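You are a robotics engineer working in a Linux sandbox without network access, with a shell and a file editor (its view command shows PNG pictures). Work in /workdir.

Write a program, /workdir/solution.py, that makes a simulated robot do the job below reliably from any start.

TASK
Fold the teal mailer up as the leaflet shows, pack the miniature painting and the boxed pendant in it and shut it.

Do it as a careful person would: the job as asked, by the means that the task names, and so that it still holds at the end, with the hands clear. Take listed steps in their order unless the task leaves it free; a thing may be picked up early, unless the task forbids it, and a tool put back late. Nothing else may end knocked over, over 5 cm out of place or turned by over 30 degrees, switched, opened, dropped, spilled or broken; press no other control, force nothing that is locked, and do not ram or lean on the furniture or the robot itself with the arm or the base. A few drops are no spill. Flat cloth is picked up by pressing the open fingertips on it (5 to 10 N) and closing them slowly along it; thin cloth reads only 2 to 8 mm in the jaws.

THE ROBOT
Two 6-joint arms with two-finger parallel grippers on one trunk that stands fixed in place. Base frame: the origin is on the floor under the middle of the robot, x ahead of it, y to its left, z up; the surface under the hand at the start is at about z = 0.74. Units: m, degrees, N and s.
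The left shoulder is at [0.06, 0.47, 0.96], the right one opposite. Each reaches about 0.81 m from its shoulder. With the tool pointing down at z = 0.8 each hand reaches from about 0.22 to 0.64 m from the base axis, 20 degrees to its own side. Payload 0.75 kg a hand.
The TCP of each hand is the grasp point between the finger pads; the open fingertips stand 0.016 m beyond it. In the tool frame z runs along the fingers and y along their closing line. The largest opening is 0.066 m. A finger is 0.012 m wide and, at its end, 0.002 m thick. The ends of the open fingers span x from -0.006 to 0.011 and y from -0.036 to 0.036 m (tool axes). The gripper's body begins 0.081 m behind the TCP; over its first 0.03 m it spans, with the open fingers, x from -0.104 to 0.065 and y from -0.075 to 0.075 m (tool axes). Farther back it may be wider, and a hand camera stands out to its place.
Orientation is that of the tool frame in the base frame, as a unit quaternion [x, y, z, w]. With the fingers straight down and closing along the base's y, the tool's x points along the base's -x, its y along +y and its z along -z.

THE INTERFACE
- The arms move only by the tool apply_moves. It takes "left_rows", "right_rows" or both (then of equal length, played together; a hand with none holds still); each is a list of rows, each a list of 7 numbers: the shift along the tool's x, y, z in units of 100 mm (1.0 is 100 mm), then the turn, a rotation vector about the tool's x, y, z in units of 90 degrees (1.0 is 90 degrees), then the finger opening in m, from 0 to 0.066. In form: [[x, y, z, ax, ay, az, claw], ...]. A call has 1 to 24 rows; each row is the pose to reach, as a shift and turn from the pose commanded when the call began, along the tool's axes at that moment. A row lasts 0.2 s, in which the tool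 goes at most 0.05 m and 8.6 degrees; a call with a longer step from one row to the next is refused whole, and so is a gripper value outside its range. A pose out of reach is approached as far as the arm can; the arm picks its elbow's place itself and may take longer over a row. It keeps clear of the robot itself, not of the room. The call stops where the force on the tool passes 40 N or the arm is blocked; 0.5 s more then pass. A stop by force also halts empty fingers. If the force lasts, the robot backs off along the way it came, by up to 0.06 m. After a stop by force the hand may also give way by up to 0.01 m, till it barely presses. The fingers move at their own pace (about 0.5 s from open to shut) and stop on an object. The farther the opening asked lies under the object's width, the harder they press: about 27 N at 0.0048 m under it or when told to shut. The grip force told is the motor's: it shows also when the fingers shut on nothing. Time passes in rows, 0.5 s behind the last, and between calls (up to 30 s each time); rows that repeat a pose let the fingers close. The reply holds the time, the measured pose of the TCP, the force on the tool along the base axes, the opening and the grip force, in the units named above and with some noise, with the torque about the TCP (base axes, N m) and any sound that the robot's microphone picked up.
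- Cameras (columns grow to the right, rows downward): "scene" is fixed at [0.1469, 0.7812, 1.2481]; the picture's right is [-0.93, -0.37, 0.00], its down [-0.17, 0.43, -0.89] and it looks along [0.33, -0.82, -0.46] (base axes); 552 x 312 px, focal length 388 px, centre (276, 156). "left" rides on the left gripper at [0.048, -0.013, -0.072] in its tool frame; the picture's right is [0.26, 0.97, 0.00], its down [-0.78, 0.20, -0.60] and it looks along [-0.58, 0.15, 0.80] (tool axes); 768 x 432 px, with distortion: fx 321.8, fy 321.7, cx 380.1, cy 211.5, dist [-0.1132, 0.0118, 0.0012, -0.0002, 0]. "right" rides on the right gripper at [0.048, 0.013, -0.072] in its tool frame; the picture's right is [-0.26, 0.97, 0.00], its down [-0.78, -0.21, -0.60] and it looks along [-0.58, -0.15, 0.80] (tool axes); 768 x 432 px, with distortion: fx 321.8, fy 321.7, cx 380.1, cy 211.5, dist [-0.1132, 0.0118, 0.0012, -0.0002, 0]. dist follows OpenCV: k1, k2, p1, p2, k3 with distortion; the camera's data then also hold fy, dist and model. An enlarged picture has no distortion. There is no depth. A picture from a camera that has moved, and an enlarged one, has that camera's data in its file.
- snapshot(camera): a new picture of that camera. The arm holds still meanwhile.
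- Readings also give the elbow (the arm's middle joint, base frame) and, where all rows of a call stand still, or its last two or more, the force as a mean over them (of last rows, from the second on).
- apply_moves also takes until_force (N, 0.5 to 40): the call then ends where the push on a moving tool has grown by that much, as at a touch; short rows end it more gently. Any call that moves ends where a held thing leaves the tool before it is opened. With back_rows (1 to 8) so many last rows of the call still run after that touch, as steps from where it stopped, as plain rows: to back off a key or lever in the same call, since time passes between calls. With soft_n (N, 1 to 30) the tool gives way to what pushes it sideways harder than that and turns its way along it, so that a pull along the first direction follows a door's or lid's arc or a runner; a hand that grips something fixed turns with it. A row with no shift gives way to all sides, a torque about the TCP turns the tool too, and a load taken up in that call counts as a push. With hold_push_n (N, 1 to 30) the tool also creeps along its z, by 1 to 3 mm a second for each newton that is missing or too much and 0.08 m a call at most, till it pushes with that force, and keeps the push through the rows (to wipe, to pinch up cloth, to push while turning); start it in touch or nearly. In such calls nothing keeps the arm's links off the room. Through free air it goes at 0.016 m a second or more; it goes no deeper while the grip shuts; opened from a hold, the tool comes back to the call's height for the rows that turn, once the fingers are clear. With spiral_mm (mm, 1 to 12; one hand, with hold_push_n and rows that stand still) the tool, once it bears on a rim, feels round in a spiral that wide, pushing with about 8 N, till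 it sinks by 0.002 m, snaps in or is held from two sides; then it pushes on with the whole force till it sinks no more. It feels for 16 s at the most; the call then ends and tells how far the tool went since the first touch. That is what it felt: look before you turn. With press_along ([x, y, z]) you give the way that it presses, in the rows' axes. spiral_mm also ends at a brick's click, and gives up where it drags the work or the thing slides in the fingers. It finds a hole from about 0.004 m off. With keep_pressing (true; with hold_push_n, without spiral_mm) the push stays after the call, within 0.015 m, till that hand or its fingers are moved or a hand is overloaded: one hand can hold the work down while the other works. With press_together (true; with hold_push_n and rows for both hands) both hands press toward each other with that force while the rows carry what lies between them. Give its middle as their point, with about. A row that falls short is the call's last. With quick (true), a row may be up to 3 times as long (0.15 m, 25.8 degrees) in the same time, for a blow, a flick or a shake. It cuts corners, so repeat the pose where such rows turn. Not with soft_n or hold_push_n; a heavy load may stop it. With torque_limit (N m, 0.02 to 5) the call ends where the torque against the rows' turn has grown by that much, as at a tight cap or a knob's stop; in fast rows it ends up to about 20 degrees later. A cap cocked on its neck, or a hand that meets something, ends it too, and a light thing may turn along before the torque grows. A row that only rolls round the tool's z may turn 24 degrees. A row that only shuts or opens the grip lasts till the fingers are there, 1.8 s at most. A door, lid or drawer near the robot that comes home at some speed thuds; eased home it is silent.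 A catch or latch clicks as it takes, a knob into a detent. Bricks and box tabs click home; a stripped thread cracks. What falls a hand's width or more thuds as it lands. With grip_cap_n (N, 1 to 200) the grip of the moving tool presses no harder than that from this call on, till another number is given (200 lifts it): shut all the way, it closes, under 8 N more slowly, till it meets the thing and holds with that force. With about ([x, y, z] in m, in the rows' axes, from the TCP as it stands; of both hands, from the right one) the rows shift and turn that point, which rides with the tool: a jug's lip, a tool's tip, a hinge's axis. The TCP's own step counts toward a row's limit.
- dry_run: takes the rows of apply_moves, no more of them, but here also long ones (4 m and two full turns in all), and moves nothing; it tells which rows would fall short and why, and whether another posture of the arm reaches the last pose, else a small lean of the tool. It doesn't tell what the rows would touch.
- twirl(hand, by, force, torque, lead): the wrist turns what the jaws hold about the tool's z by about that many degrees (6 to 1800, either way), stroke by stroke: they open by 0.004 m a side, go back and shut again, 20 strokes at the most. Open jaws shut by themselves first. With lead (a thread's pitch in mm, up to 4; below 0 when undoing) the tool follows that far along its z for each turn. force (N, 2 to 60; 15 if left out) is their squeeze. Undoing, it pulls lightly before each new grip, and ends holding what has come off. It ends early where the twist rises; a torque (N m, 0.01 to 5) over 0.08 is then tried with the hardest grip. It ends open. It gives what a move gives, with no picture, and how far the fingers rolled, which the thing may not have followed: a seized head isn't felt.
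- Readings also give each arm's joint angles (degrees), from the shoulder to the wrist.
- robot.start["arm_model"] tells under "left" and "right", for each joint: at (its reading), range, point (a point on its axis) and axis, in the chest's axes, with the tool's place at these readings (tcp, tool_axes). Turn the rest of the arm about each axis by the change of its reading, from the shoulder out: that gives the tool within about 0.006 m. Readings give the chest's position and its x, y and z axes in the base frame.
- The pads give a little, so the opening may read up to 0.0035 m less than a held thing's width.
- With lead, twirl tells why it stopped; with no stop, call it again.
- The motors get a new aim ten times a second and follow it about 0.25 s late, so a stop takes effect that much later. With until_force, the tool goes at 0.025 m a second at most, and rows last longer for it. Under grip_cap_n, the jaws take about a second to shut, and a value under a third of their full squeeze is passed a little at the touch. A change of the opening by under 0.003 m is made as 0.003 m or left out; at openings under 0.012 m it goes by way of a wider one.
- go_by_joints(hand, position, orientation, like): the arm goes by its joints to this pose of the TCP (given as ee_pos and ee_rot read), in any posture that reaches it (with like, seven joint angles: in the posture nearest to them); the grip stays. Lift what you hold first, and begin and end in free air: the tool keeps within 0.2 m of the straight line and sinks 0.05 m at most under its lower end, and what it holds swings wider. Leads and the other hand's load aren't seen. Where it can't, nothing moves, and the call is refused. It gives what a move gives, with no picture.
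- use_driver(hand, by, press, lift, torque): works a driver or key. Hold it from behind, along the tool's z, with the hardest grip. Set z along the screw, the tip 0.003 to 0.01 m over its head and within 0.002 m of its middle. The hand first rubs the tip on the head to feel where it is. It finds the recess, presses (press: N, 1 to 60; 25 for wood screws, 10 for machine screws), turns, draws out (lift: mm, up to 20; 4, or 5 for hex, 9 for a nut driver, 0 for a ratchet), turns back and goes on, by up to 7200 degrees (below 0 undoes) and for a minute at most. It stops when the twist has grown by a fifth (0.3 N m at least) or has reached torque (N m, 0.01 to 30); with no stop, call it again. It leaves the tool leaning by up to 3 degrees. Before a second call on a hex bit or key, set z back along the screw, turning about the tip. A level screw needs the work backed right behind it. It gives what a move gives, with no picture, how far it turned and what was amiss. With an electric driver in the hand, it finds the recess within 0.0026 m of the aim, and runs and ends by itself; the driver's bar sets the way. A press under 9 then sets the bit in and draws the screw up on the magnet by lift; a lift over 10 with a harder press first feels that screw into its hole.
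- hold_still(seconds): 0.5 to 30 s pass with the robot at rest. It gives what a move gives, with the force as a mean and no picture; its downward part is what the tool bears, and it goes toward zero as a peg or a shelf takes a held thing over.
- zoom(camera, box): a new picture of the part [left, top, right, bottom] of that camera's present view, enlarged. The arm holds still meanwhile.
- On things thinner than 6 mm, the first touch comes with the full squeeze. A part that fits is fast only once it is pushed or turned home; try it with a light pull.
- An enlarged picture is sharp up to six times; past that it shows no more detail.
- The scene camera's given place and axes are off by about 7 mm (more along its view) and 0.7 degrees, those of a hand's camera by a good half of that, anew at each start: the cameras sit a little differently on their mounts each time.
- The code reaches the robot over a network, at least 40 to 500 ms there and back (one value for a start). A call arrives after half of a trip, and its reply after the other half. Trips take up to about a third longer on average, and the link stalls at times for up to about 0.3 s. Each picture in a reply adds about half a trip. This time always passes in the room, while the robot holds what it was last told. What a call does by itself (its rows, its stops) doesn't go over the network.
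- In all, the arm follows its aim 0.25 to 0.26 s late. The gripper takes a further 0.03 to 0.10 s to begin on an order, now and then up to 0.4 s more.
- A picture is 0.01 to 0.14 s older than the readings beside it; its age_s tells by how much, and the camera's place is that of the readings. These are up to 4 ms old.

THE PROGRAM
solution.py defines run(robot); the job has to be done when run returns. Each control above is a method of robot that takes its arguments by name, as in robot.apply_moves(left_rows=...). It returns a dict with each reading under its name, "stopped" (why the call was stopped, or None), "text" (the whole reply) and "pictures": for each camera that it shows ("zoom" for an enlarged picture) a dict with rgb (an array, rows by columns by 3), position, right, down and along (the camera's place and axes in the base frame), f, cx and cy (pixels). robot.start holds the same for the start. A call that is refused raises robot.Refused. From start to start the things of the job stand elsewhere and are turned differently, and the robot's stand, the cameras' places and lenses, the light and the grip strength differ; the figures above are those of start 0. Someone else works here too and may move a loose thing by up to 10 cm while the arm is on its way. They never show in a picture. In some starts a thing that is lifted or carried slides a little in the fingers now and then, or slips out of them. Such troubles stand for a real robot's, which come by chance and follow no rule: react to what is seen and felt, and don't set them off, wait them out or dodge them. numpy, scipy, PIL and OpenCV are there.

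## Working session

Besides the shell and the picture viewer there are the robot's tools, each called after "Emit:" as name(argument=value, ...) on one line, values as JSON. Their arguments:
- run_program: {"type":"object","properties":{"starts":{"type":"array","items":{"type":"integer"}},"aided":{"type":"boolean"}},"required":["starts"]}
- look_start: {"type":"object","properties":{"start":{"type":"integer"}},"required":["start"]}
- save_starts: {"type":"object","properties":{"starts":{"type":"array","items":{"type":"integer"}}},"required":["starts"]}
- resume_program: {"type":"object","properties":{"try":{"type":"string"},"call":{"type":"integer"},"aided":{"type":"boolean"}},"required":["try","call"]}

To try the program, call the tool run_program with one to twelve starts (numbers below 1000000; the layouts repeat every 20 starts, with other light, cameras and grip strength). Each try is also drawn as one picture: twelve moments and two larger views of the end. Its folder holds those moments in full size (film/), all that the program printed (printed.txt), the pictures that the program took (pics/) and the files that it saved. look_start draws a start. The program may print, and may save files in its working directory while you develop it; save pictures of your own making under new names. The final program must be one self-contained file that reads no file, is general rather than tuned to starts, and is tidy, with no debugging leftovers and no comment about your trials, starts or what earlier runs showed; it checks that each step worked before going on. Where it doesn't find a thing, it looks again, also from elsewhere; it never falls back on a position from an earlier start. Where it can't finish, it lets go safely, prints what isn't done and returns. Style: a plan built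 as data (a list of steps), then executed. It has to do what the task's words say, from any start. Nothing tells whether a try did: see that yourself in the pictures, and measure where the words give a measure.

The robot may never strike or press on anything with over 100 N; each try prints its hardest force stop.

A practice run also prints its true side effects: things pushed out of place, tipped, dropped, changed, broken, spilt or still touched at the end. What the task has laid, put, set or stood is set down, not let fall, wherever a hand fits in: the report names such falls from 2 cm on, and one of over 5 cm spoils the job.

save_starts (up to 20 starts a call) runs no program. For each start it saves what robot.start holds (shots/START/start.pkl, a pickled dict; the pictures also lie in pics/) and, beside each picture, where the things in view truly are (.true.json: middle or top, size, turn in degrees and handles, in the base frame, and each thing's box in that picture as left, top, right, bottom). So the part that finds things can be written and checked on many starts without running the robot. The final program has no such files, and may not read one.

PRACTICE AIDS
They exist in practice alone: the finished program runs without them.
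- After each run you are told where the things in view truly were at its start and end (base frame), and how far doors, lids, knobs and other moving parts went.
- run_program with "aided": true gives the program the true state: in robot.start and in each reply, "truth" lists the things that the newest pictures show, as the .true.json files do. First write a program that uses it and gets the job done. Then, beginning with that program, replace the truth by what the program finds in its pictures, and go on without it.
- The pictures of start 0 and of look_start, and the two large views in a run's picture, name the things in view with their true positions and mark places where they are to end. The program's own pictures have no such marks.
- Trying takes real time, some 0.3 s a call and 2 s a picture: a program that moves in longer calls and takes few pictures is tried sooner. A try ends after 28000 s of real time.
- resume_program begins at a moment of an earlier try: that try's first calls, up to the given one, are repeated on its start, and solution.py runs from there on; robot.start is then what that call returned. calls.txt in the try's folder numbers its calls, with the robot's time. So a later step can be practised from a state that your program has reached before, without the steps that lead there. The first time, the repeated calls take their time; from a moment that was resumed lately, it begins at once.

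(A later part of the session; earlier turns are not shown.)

```bash
cd /workdir && ls && wc -l dev/*.py
```

```text
dev
pics
runs
shots
solution.py
start0
state.pkl
tmp
    54 dev/aid.py
   298 dev/bench.py
    16 dev/c1.py
   255 dev/core.py
   230 dev/core_046.py
   120 dev/dbg.py
    21 dev/e1.py
    18 dev/e10.py
    20 dev/e11.py
     7 dev/e12.py
    25 dev/e13.py
    21 dev/e14.py
    28 dev/e15.py
    25 dev/e16.py
    22 dev/e17.py
    19 dev/e18.py
    17 dev/e19.py
    24 dev/e2.py
    12 dev/e20.py
    21 dev/e21.py
    31 dev/e22.py
    36 dev/e23.py
    35 dev/e24.py
    23 dev/e3.py
    19 dev/e4.py
    21 dev/e5.py
    19 dev/e6.py
    20 dev/e7.py
    26 dev/e8.py
    28 dev/e9.py
    50 dev/geo.py
    45 dev/h6.py
   771 dev/job.py
    31 dev/lib0.py
    81 dev/lib1.py
   109 dev/lib2.py
     7 dev/loc.py
    28 dev/off.py
    77 dev/s1.py
    87 dev/s1b.py
   108 dev/s2.py
   178 dev/s3.py
   275 dev/s4.py
   275 dev/s4_ok046.py
   313 dev/see.py
   166 dev/sim.py
    67 dev/vis.py
    16 dev/vt.py
  4195 total
```

```bash
cd /workdir && cat dev/job.py
```

```text
X, Y, Z = np.eye(3)
FRONT_HINGE, BACK_HINGE = ((0, -51.4, 1.5), -X), ((0, 51.6, 1.5), X)
SIDE_HINGE, INNER_HINGE = ((88.3, 0, 1.5), -Y), ((149, 0, 1.5), -Y)
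DRAG_SPOTS = [(118, 0), (118, 35), (118, -35), (103, 76), (103, -76), (55, 150)]
# Where the wrists (of the hand that lifts the lid, and of the other) and the lowest parts of the hands get to
# while the front and back wall are raised.
LEAD_WRISTS = [(154, 187, 216), (89, 118, 178), (170, -70, 290)]
OTHER_WRISTS = [(-13, -13, 215), (-32, -60, 250), (-100, -15, 240)]
LOW_PARTS = [(-7, -160), (-62, -160)]
STAND = 0.186
LID_ANGLES = [(lid, flap) for lid, flap in product(range(-5, 95, 3), range(24, 113, 8)) if lid < 66 or 165 < lid + flap < 184]
SIDE_ANGLES = [(outer, *rolled) for outer in range(0, 91, 10)
               for rolled in ((8, 8), (20, 30), (45, 45), (30, 80), (60, 60), (70, 80), (89, 89))]


def swung(hinge, point, deg):
    origin, axis = hinge
    return origin + turn(axis, deg) @ (np.array(point, float) - origin)


def posed(points, poses):
    """These points (mm, mailer frame) at each pose (x, y, yaw) of the mailer."""
    c, s = np.cos(poses[..., 2:]), np.sin(poses[..., 2:])
    x, y, z = np.divide([(*p, 0)[:3] for p in points], 1000).T
    return np.stack([poses[..., :1] + c * x - s * y, poses[..., 1:2] + s * x + c * y, TABLE + z + 0 * c], -1)


def up(deg):
    """Along a flap that is tipped this far from upright toward the front."""
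    return np.array([0, -sin(deg), cos(deg)])


def squared(R, item):
    """By how many degrees these tool axes have to turn to close across the item."""
    turned = np.degrees(item.state[2] - np.arctan2(R[1, 1], R[0, 1]))
    return (turned + item.symmetry / 2) % item.symmetry - item.symmetry / 2


def side_hinges(hand):
    return [f'{hand.name} {part}' for part in ('outer wall', 'wall top', 'inner wall')]


class Job(Bench):
    """The steps of the job, and the tests that tell whether each is done."""

    def __init__(self, robot):
        super().__init__(robot)
        self.outline = np.unique(self.mailer.rims[::6, 1:3] * 1000, axis=0)
        self.surveyed, self.lid_sank, self.lead = False, False, 1
        self.places, self.slots, self.clicks_before = {}, {}, {}
        self.vantages = cycle([SIDE_LOOKOUT, *LOOKOUTS])

    # Getting ready

    def survey(self):
        hands = list(self.hands.values())
        for trim in (self.scene_trim, *(hand.trim for hand in hands)):
            trim[:] = 0
        for hand in hands:
            hand.restart(hand.command)
        self.overview = View(self.take(self.robot.snapshot(camera='scene'))['pictures']['scene'], self.scene_trim)
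        first = [self.overview, *map(self.hand_view, hands)]
        if not self.find_blank(first):
            self.withdraw(*hands, lookout=next(self.vantages), target=np.array([0.38, 0, TABLE]))
            raise Trouble('the flat mailer cannot be found')
        shift = np.clip(0.6 * (self.mailer.centre - [0.35, 0, TABLE]), [0, -0.05, 0], [0.04, 0.05, 0])
        views = []
        for tip, camera, toward, by in SURVEY_POSES:
            self.fly(*[(hand, beside(hand, *tip) + shift, leaning(hand.side * camera + 180, hand.side * toward, by), OPEN)
                       for hand in hands])
            views += map(self.hand_view, hands)
        views.append(self.scene_view(self.mailer, 0.04))
        if not self.calibrate(views):
            raise Trouble('the pictures of the mailer do not agree')
        for hand in hands:
            hand.restart(hand.command)
        for view in first:
            view.settle(0)
        self.withdraw(*hands)
        for item in self.items.values():
            if not self.read_item(item, first + views[:2], 0.096, ALL_OVER):
                self.find(item)
        self.map_table(first + views)
        self.choose_places()
        self.surveyed = True

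    def choose_places(self):
        """Where the mailer is to lie while its walls are raised and afterwards, clear of all else and within reach."""
        home = np.array([max(0.36, self.edge + 0.06), 0, -np.pi / 2])
        poses = home + np.mgrid[-0.05:0.021:0.005, -0.1:0.101:0.01, -0.5:0.51:0.05].reshape(3, -1).T
        scores = {}
        for lead in (1, -1):
            reach = [np.linalg.norm(posed(np.multiply(wrists, [lead, 1, 1]), poses) - shoulder(side), axis=2).max(1)
                     for side, wrists in ((lead, LEAD_WRISTS), (-lead, OTHER_WRISTS))]
            p, R = forward(-lead, self.hands[-lead].joints(np.array([0.27, 0, TABLE + 0.02]), leaning(90 * lead, 0, 0)))
            misread = (p - 0.095 * R[:, 2])[0] - 0.27
            margins = [0.585 - np.maximum(*reach), self.room_at(posed(self.outline, poses)).min(1) - 0.008,
                       posed(np.multiply(LOW_PARTS, [lead, 1]), poses)[..., 0].min(1) + misread - STAND - 0.003,
                       poses[:, 0] - self.edge - 0.05]
            scores[lead] = np.min(margins, 0).clip(None, 0.006) - 0.02 * np.linalg.norm((poses - home) * [1, 1, 0.2], axis=1)
        self.lead = max(scores, key=lambda lead: scores[lead].max())
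        self.places = {'flat': poses[scores[self.lead].argmax()], 'home': home}
        for item, slot in zip(sorted(self.items.values(), key=lambda item: item.state[1]), (31, -31)):
            self.slots[item] = slot

    def route(self, place):
        """Poses on the mailer's way there, bowed toward the robot as far as other things call for."""
        start, t = self.mailer.state[:3], np.linspace(0, 1, 23)[:, None]
        way = self.places[place] - start
        routes = np.array([start + way * t - np.sin(np.pi * t) * [bow, 0, 0]
                           for bow in np.arange(0, min(0.061, 0.001 + 0.5 * np.linalg.norm(way * [1, 1, 0.2])), 0.01)])
        room = self.room_at(posed(self.outline, routes)).min(2)[:, 1:-1].clip(0, 0.024)
        return routes[(room.sum(1) * (place == 'flat')).round(3).argmax()]

    def clearance(self, points, item):
        """How far the item, at these places, keeps from where the mailer and the fingers still have to go."""
        walls_up = self.mailer['back wall'] > 45
        poses = self.route('home') if walls_up else np.r_[self.route('flat'), [self.places['home']]]
        swept = posed([p for p in self.outline if p[1] < 110 or not walls_up], poses).reshape(-1, 3)
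        fingers = posed([(x, y) for x in (-262, -230, 230, 262) for y in (-30, 0)], self.places['home'])
        return np.linalg.norm(points[:, None, :2] - np.r_[swept, fingers][:, :2], axis=2).min(1) - item.radius

    def is_handy(self, item):
        x, y = item.state[:2]
        return 0.35 < x < 0.48 and 0.22 < abs(y) < 0.5 and abs(squared(leaning(0, 0, 0), item)) < 25

    def lies_ready(self, name):
        item = self.items[name]
        self.look()
        self.find(item)
        return self.is_handy(item) and self.clearance(item.centre[None], item)[0] > 0.006

    def parking_place(self, hand, item):
        spots = np.mgrid[0.36:0.46:0.01, 0.26:0.48:0.01, TABLE:1].reshape(3, -1).T * [1, -hand.side, 1]
        margins = [self.clearance(spots, item) - 0.012, self.room_at(spots) - item.radius, spots[:, 0] - self.edge - 0.055,
                   *(np.linalg.norm(spots - other.centre, axis=1) - 0.11 for other in self.items.values() if other is not item)]
        return spots[(np.min(margins, 0).clip(None, 0.008) - 0.02 * np.linalg.norm(spots - [0.38, 0, TABLE], axis=1)).argmax()]

    def move_aside(self, name):
        item = self.items[name]
        hand = self.hands[-1 if item.state[1] > 0 else 1]
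        place = self.parking_place(hand, item)
        R = leaning(180, 0, np.interp(item.state[0], [0.24, 0.31, 0.48, 0.56], [25, 0, 0, -25]))
        self.pick(hand, item, R)
        self.go(hand, (hand.aim() + 0.012 * Z,), speed=0.006)
        self.fly((hand, place + 0.018 * Z, R))
        self.set_down(hand, place)
        self.go(hand, (place + 0.08 * Z,), speed=0.02)
        self.withdraw(hand)

    def pick(self, hand, item, R):
        """Grip the item with the tool leant as in R, and turned as little from R as will do."""
        def grip():
            return yawed(squared(R, item)) @ R

        hand.finger = 0
        clear_of_lid = hand.box.along(0, -0.035, 0) * (item.floor > TABLE)
        self.fly((hand, item.centre + 0.11 * Z + clear_of_lid, grip(), OPEN))
        for height, leeway in ((0.045, 0.035), (0.03, 0.008)):
            before = item.centre
            if not self.read_item(item, [self.hand_view(hand), self.scene_view(item, 0.1)], 0.12):
                raise Trouble(f'the {item.name} is not under the hand')
            if np.linalg.norm(item.centre - before) > leeway:
                raise Trouble(f'the {item.name} has been moved')
            self.fly((hand, item.centre + height * Z, grip()))
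        self.go(hand, (item.centre + 0.006 * Z,), speed=0.008)
        hand.squeeze = 0.02
        self.go(hand, (None, None, item.width), rest=3)
        if not -0.007 < hand.opening - item.width < 0.003:
            raise Trouble(f'the {item.name} is not in the fingers')
        hand.load, item.floor = item, TABLE

    def set_down(self, hand, place):
        self.go(hand, (place + 0.005 * Z,), speed=0.004, rest=1)
        item, hand.load, hand.squeeze = hand.load, None, 0.0
        item.state[:3] = *place[:2], np.arctan2(*hand.goal[1][1::-1, 1])
        self.go(hand, *[(None, None, item.width + more) for more in (-0.003, -0.003, 0.0005, 0.0005, 0.004)], rest=1)

    def lies_at(self, place, leeway=0.008):
        self.look()
        off = self.mailer.state[:3] - self.places[place]
        return max(np.hypot(*off[:2]), 0.145 * abs(off[2])) < leeway

    def drag(self, place):
        """Slide the mailer along under a fingertip of each hand."""
        self.release()
        route, walls_up = self.route(place), self.mailer['front wall'] > 3
        route = route[abs(route[:, 2] - route[0, 2]) < 0.62]
        spots = [(side * x, y) for x, y in DRAG_SPOTS[:1 if walls_up else None] for side in HAND_OF]
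        tracks = posed(spots, route).transpose(1, 0, 2) + 0.003 * Z
        margin = {side: np.minimum(tracks[..., 0] - 0.27,
                                   0.57 - np.linalg.norm(tracks + [0, -0.09 * side, 0.2] - shoulder(side), axis=2)).min(1)
                  for side in HAND_OF}
        apart = (tracks[:, None, :, 1] - tracks[None, :, :, 1]).min(2)
        score = np.minimum(np.minimum.outer(margin[-1], margin[1]), apart - 0.14).clip(None, 0.01) + 0.01 * apart
        paths = {}
        for hand, k in zip(self.hands.values(), np.unravel_index(score.argmax(), score.shape)):
            way = unit(np.gradient(tracks[k], axis=0))
            paths[hand] = [(p, yawed(np.degrees(pose[2]) + 90 if walls_up else 0) @ leaning(180, -90 * hand.side, 25), 0.0,
                            5.3 * d - 12 * Z) for p, d, pose in zip(tracks[k], way, route)]
            hand.finger = 0
        for height in (0.06, 0.012):
            self.fly(*[(hand, stops[0][0] + height * Z, *stops[0][1:3]) for hand, stops in paths.items()])
        if self.has_shifted():
            raise Trouble('the mailer has been moved')
        self.play({hand: hand.path([stops[0][:1], (None, None, None, -12 * Z)], 0.005, rest=1) for hand, stops in paths.items()})
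        self.play({hand: hand.path(stops[:1], 1) for hand, stops in paths.items()})
        self.play(paths)
        self.mailer.state[:3] = route[-1]
        for _ in range(2):
            self.play({hand: hand.path([(None, None, None, hand.push + np.clip(0.7 * hand.missing_push(), -4, 4) * [1, 1, 0])])
                       for hand in paths})
        self.play({hand: hand.path([(None, None, None, -12 * Z), (None,), (hand.aim() + 0.07 * Z,)]) for hand in paths})
        self.withdraw(*paths)

    def has_shifted(self):
        before = self.mailer.state[:3].copy()
        self.look()
        return np.linalg.norm((self.mailer.state[:3] - before) * [1, 1, 0.12]) > 0.007

    # Holding and pushing

    def worker(self, side, hold):
        """The hand on this side, once the other one pins the mailer."""
        hand, (lean, gap, push, way) = self.hands[-side], HOLDS[hold]
        if (self.holder, self.holding) != (hand, hold):
            self.release()
            self.look()
            box, hand.finger = hand.box, 0
            self.fly((hand, box.at(way[0]), box.lean(*lean), gap))
            self.fly((hand, box.at(way[1])))
            if self.has_shifted():
                self.fly((hand, box.at(way[1]), box.lean(*lean)))
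            self.fly((hand, box.at(way[2])))
            self.go(hand, (box.at(way[3]),), speed=0.005)
            self.go(hand, (None, None, None, -push * Z), rest=1)
            self.holder, self.holding = hand, hold
        self.look()
        if np.linalg.norm(hand.box.local(hand.tip())[:2] - way[3][:2]) > 12:
            raise Trouble('the holding finger is not on its spot')
        return self.hands[side]

    def braced(self, hand, *stops, speed):
        """Go through the stops while the holding hand leans against the push."""
        paths, holder = {hand: hand.path(stops, speed)}, self.holder
        if holder:
            paths[holder] = [(holder.aim(), holder.goal[1], holder.gap, np.r_[-0.7 * push[:2], holder.push[2]])
                             for *_, push in paths[hand]]
        self.play(paths)

    def track(self, hand, stops, speed, most):
        """Go through the stops, adding what force was missing at the one before."""
        extra = np.zeros(3)
        for p, R, gap, push in stops:
            self.braced(hand, (p, R, gap, push + extra), speed=speed)
            extra = np.clip(extra + 0.65 * hand.missing_push(), -most, most)
            if np.linalg.norm(hand.tip() - hand.aim()) > 0.016:
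                raise Trouble(f'the {hand.name} hand is held up')

    def catch(self, hand, edge, outward, R, push):
        """Set an open finger down beside a flap's edge and press it against the edge."""
        box, out, edge = hand.box, 7 * heading(outward), np.array([*edge, 0.0])
        hand.lead_with(R, box.along(out))
        self.fly((hand, box.at(edge + out + 40 * Z), R, OPEN))
        self.fly((hand, box.at(edge + out + 6 * Z)))
        self.go(hand, (box.at(edge + out - Z), None, None, -3 * Z), speed=0.003)
        edge[2] = min(box.local(hand.tip())[2] - 0.8, 2)
        self.braced(hand, (box.at(edge), None, None, box.along(push) * min(1, 5 / np.linalg.norm(push)) - 3 * Z),
                    (None, None, None, box.along(push) - 4 * Z), speed=0.03)

    def is_bent(self, name, least):
        self.look()
        return self.mailer[name] >= least

    def is_lifted(self, name, x, y, least):
        self.look()
        return self.mailer.point(name, x, y)[2] >= TABLE + least / 1000

    # The front and back wall

    def crease_front_wall(self):
        hand = self.worker(-self.lead, 'front')
        box, edge, way = hand.box, (32, -110.3, -1), heading(100)
        self.fly((hand, box.at(120, -80, 110), box.tool(270, 4, 0, -1), OPEN))
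        self.doubt(['front wall'], 7, range(0, 31, 3))
< truncated lines 288-497 >
...pening < 0.012:
                break
            self.go(hand, (None, None, hand.opening + 0.004), rest=1)
        else:
            raise Trouble(f'the {hand.name} inner wall is jammed')
        for grip, push in ((9, 10), (12, 17)):
            if self.clicks == clicks:
                lower = np.maximum(hand.tip() - 0.006 * Z, [-1, -1, TABLE + 0.008])
                self.go(hand, (lower, None, None, -push * Z), speed=0.002, rest=3, grip_cap_n=grip)
        self.go(hand, (None,))
        hand.finger, hand.gap, hand.goal = 0, 0.009, (hand.pose()[0], R)
        self.go(hand, (None, None, 0.02), (None, None, OPEN), rest=3, grip_cap_n=200)
        self.go(hand, (box.at(92, -6, 45),), (box.at(98, -15, 110),), speed=0.012)
        self.watch_side(hand)

    def press_side(self, hand):
        box = hand.box
        self.fly((hand, box.at(110, -30, 100), box.tool(90, -22, 0, -1), 0.0))
        self.fly((hand, box.at(83, -5, 76)))
        self.go(hand, (box.at(83, -4, 64),), speed=0.004)
        self.go(hand, (None, None, None, -16 * Z), rest=2)
        self.go(hand, (None,), (box.at(86, -20, 85),), (box.at(120, -40, 110),))
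        self.withdraw(hand)

    def is_rolled(self, side):
        self.look()
        outer, top, inner = side_hinges(self.hands[side])
        return self.mailer[outer] > 76 and self.mailer[top] + self.mailer[inner] > 116

    def is_locked(self, side):
        """Whether the side stands rolled and its tab was heard to click."""
        if not self.is_rolled(side) or self.clicks <= self.clicks_before.get(side, np.inf):
            return False
        fixed = [*side_hinges(self.hands[side]), *(f'{HAND_OF[side]} {end} ear' for end in ('front', 'back'))]
        self.mailer.bend(fixed, [90, 92, 87, 89, 89])
        self.loose -= set(fixed)
        return True

    # The contents and the lid

    def fold_wing(self, side):
        """Sweep the wing round with one finger, then pinch it against the lid, so that it stays square."""
        hand = self.worker(side, 'box')
        box, name = hand.box, f'{hand.name} lid wing'
        lid, R = box.local(self.mailer.point('lid', 0, 162))[1] - 1.5, box.tool(90, 0, -72, 1)

        def stop(angle):
            out = np.array([sin(angle), cos(angle), 0])
            give = np.interp(angle, [0, 15, 20, 60, 90, 120], [4, -4.5, -4.5, -0.8, 0, 2])
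            point = np.array([77.2 + 44 * cos(angle), lid + give - 44 * sin(angle), 112]) + 1.5 * out
            gap = min(OPEN, (lid + np.interp(angle, [90, 120], [25, 4]) - point[1]) / 1000)
            return box.at(point), R, gap, -3 * box.along(out * [1, angle < 90, 1])

        angles = [angle for angle in (0, 15, 35, 55, 75, 95, 115, 135) if angle > min(self.mailer[name], 80) - 25]
        first = box.at(119, lid + 14, 112) if angles[0] == 0 else stop(angles[0])[0]
        hand.lead_with(R, box.along(-Y))
        self.fly((hand, first + box.along(0.05, 0, 0.013), R, OPEN))
        self.fly((hand, first))
        self.doubt([name], 94, range(0, 121, 3))
        for angle in angles:
            self.braced(hand, stop(angle), speed=0.008)
        self.go(hand, (box.at(24, lid - 21.3, 112), None, 0.0233), speed=0.008)
        self.go(hand, (box.at(26, lid - 6, 112), None, 0.007), speed=0.005, rest=6)
        self.go(hand, (box.at(26, lid - 26, 112), None, 0.04), (box.at(28, lid - 40, 112), None, OPEN), speed=0.006)
        self.go(hand, (box.at(58, lid - 57, 112),), speed=0.006)
        self.go(hand, (box.at(140, lid - 57, 125),))
        self.withdraw(hand)

    def is_packed(self, name):
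        """Whether the item lies in the mailer and leaves room for what is still to come."""
        item = self.items[name]
        self.release()
        self.look()
        if item.floor == TABLE:
            self.find(item)
        return item.floor > TABLE and (abs(self.hands[1].box.local(item.centre)[0] - self.slots[item]) < 12
                                       or all(other.floor > TABLE for other in self.items.values()))

    def pack(self, name):
        item, box = self.items[name], self.hands[1].box
        hand, x, outside = self.hands[1 if box.local(item.centre)[0] > 0 else -1], self.slots[item], item.floor == TABLE
        if outside and not self.is_handy(item):
            return self.move_aside(name)
        self.pick(hand, item, box.lean(*REACHING_IN))
        self.go(hand, (hand.aim() + 0.07 * Z,), speed=0.015)
        if outside:
            self.fly((hand, box.at(130 * hand.side, -60, 95), box.lean(*REACHING_IN)))
            self.look()
        self.fly((hand, box.at(x, -30, 90), box.lean(*REACHING_IN)))
        self.fly((hand, box.at(x, -6, 76)))
        self.go(hand, (box.at(x, -5, 50),), (box.at(x, -1, 20),), speed=0.012)
        self.set_down(hand, box.at(x, -1, 3))
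        self.go(hand, (box.at(x, -3, 35),), (box.at(x, -25, 95),), speed=0.02)
        self.peek(hand, item)

    def lid_hand(self):
        """The hand nearer the lid, and where the lid's hinge and the lid are."""
        hand = self.hands[-1 if self.mailer.point('lid', 0, 110)[1] > 0.01 else 1]
        wall = self.mailer['back wall']
        return hand, np.array([0, 51.6 + 58.8 * cos(wall), 1.5 + 58.8 * sin(wall)]), wall + self.mailer['lid'] - 90

    def bend_tuck_flap(self):
        hand, hinge, lid = self.lid_hand()
        box, start = hand.box, max(0, self.mailer['tuck flap'])

        def stop(angle, radius=22, gap=0.003, down=0):
            tilt = lid + min(5, angle / 3)
            R = box.axes @ turn(X, angle + tilt) @ box.axes.T @ box.tool(90, 0, -22, -1)
            return box.at(hinge + 99.5 * up(tilt) + radius * up(angle + tilt) + (0.4 * radius - 3.8) * X), R, gap, -down * Z

        self.fly((hand, box.at(150, 20, 240), stop(start)[1], 0.03))
        self.fly((hand, *stop(start, 70, 0.03)[:3]))
        self.fly((hand, *stop(start, 22, 0.03)[:3]))
        self.doubt(['lid'], self.mailer['lid'], range(-9, 16, 3))
        self.doubt(['tuck flap'], 47, range(0, 91, 3))
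        hand.squeeze = 0.004
        self.go(hand, stop(start), rest=3)
        self.go(hand, stop(start, down=5.5))
        for last in (30, 60, 87):
            if last > start:
                self.go(hand, *[stop(angle, down=5.5) for angle in (last - 20, last - 10, last) if angle > start])
        self.dwell(3)
        self.go(hand, *[stop(angle, down=3) for angle in (77, 67, 57)], stop(47))
        hand.squeeze = 0.0
        self.go(hand, stop(47, 22, 0.02), rest=1)
        self.go(hand, stop(47, 75, 0.02))
        self.go(hand, (hand.aim() + box.along(0.1, 0, 0.02),))
        self.withdraw(hand)

    def shut_lid(self):
        """Wedge lid and tuck flap between the open fingers, lower the flap in behind the front wall, press the lid home."""
        self.worker(self.lid_hand()[0].side, 'behind')
        hand, hinge, start = self.hands[-self.holder.side], *self.lid_hand()[1:]
        box, hinge, tuck = hand.box, hinge + 2 * X, self.mailer['tuck flap']

        def wedge(lid, flap, radius=45, slack=0, share=1):
            arm, lean = radius * up(lid + flap) + 1.5 * up(lid + flap - 90), np.interp(lid, [5, 16, 54, 60], [0, 6, 25, 27])
            gap = (1.5 - arm @ up(lid - 90)) / cos(lid - lean) + slack
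            push = -4.5 * up(lid + flap - 90) - 2.8 * up(lid - 90) * (slack < 10)
            return box.at(hinge + 99.5 * up(lid) + arm), box.tool(90, -lean, -15, -1), min(OPEN, gap / 1000), share * box.along(push)

        def on_top(lid, lean, force):
            return (box.at(hinge + 61 * up(lid) + 1.5 * up(lid - 90)), box.tool(90, -lean, -15, -1), OPEN,
                    -box.along(up(lid - 90)) * force)

        tucked_in = start > 62 and start + tuck > 164
        p, R, *_ = on_top(min(start, 85), 6, 0) if tucked_in else wedge(start, tuck)
        hand.lead_with(R, box.along(Y if tucked_in else -Y))
        self.fly((hand, p + box.along(0.13, 0, 0.05), R, OPEN))
        self.fly((hand, p + box.along(0.01, 0, 0.05)))
        self.fly((hand, p + 0.008 * Z))
        self.doubt(['lid', 'tuck flap'], (91, 88), LID_ANGLES)
        if not tucked_in:
            bending = [(min(start + more, max(start - more, 46)), flap, *rest) for more, flap, *rest in
                       ((2, 60, 45, 30, 0.3), (3, 80, 45, 15, 0.8), (5, 98, 45, 4), (8, 109)) if flap > tuck]
            lowering = [row for row in ((16, 109), (25, 110), (35, 111, 44), (44, 113, 42), (50, 115, 40), (56, 115, 37),
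                                        (61, 115, 35), (66, 115, 31)) if row[0] > min(start + 8, 46)]
            self.track(hand, [wedge(*row) for row in bending + lowering], 0.007, 4)
            if hand.tip()[2] - hand.aim()[2] > 0.008:
                self.go(hand, wedge(50, 115, 40), wedge(35, 100, 45, 10, 0), wedge(30, 70, 50, 30, 0), speed=0.007)
                raise Trouble('the tuck flap is caught on the front wall')
            self.track(hand, [wedge(72, 108, 23, 3, 0.8)], 0.005, 4)
            hand.finger *= -1
        self.track(hand, [on_top(78, 6, 4), on_top(85, 4, 5), on_top(90, 2, 6)], 0.005, 4)
        self.go(hand, on_top(91, 2, 10))
        self.dwell(8)
        self.lid_sank = hand.tip()[2] - hand.aim()[2] < 0.005
        self.go(hand, (None,), (hand.aim() + 0.08 * Z,), speed=0.01)
        self.withdraw(hand)
        self.release()

    def is_shut(self):
        self.look()
        return self.lid_sank and self.mailer['back wall'] + self.mailer['lid'] > 172

    # Running the plan

    def relax(self, hand):
        """Bring the command back to where the hand has got to."""
        hand.finger, hand.gap = 0, hand.load.width if hand.load else max(hand.opening, 0)
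        hand.goal, hand.push = forward(hand.side, hand.command, hand.trim), np.zeros(3)
        self.go(hand, (hand.tip(), hand.pose()[1]), speed=0.015, spin=4)

    def let_go(self, hand):
        item = hand.load
        if item:
            place = self.parking_place(hand, item)
            self.go(hand, (np.r_[hand.aim()[:2], TABLE + 0.09],), speed=0.015)
            self.fly((hand, place + 0.09 * Z))
            self.go(hand, (place + 0.02 * Z,), speed=0.015)
            self.set_down(hand, place)
        elif hand is not self.holder and hand.gap > 0.0015:
            hand.squeeze = 0.0
            self.go(hand, (None, None, min(OPEN, hand.gap + 0.03)), rest=2, grip_cap_n=200)

    def back_off(self, hand):
        back = hand.aim() - 0.07 * hand.goal[1][:, 2]
        back[0] = max(back[0], min(hand.aim()[0], 0.3))
        self.go(hand, (back,), (np.maximum(back, [0.28, -1, TABLE + 0.1]),), speed=0.012)

    def recover(self):
        """Let go of everything, setting down what is carried, and take the hands to their lookouts."""
        for hand in sorted(set(self.hands.values()) - self.watching, key=lambda hand: hand is self.holder):
            for move in (self.relax, self.let_go, self.back_off):
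                with suppress(Trouble):
                    move(hand)
            if hand.load:
                raise Trouble(f'the {hand.load.name} cannot be set down')
            self.withdraw(hand)
        self.holder = None

    def carry_out(self, step):
        """Work at a step till its test is met; tell whether it is."""
        for attempt in range(step.tries + 1):
            try:
                if set(self.hands.values()) - self.watching - {self.holder} and self.surveyed:
                    self.recover()
                if step.test[0](self, *step.test[1:]):
                    return True
                if attempt == step.tries:
                    break
                if step.place and not self.lies_at(step.place, 0.022 if attempt < 2 else 0.01):
                    self.drag(step.place)
                step.action[0](self, *step.action[1:])
            except (Trouble, self.robot.Refused) as trouble:
                print(f'{step.text}: {trouble}')
        return False


Step = namedtuple('Step', 'text action test place tries needed', defaults=(None, 5, True))
CONTENTS = ('miniature painting', 'boxed pendant')


def make_plan():
    def fold(text, action, hinge, least, place=None, **more):
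        return Step(text, action, (Job.is_bent, hinge, least), place, **more)

    clear_away = [Step(f'move the {name} out of the way', (Job.move_aside, name), (Job.lies_ready, name)) for name in CONTENTS]
    plan = [Step('find the things', (Job.survey,), (lambda job: job.surveyed,)),
            *clear_away,
            Step('lay the mailer straight', (Job.drag, 'flat'), (Job.lies_at, 'flat'), tries=7, needed=False),
            fold('crease the front wall', (Job.crease_front_wall,), 'front wall', 3.5, 'flat'),
            fold('fold the front wall up', (Job.fold_front_wall,), 'front wall', 72, 'flat'),
            fold('firm up the front wall', (Job.fold_front_wall,), 'front wall', 81, 'flat', tries=2, needed=False),
            Step('crease the back wall', (Job.crease_back_wall,), (Job.is_lifted, 'lid', 0, 197, 3), 'flat'),
            fold('lift the back wall', (Job.lift_back_wall,), 'back wall', 18, 'flat'),
            fold('fold the back wall up', (Job.fold_back_wall,), 'back wall', 68, 'flat'),
            Step('draw the mailer to the middle', (Job.drag, 'home'), (Job.lies_at, 'home'), tries=3, needed=False),
            fold('firm up the back wall', (Job.fold_back_wall,), 'back wall', 80, 'home', tries=2, needed=False)]
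    plan += [fold(f'fold the {HAND_OF[side]} {end} ear in', (Job.fold_ear, side, end), f'{HAND_OF[side]} {end} ear', 76, 'home')
             for side in (1, -1) for end in ('back', 'front')]
    plan += clear_away
    for side in (-1, 1):
        word = HAND_OF[side]
        plan += [fold('set the front wall upright', (Job.straighten_front_wall, side), 'front wall', 80, tries=2, needed=False),
                 fold('set the back wall upright', (Job.straighten_back_wall, side), 'back wall', 79, tries=2, needed=False),
                 Step(f'crease the {word} side', (Job.crease_side, side), (Job.is_lifted, f'{word} inner wall', side * 211, 0, 10)),
                 Step(f'roll the {word} side in', (Job.roll_side, side), (Job.is_locked, side), tries=6)]
    plan += [fold(f'fold the {HAND_OF[side]} lid wing', (Job.fold_wing, side), f'{HAND_OF[side]} lid wing', 84) for side in (1, -1)]
    plan += [Step(f'pack the {name}', (Job.pack, name), (Job.is_packed, name), tries=7) for name in CONTENTS]
    return plan + [fold('bend the tuck flap', (Job.bend_tuck_flap,), 'tuck flap', 35),
                   Step('shut the lid', (Job.shut_lid,), (Job.is_shut,))]


def run(robot):
    job, plan = Job(robot), make_plan()
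    for number, step in enumerate(plan):
        if not job.carry_out(step) and step.needed:
            try:
                job.recover()
            except (Trouble, robot.Refused) as trouble:
                print(f'The hands could not be drawn clear: {trouble}')
            print('Not done:', '; '.join(later.text for later in plan[number:] if later.needed))
            return
    print('The mailer is folded, packed and shut.')
```

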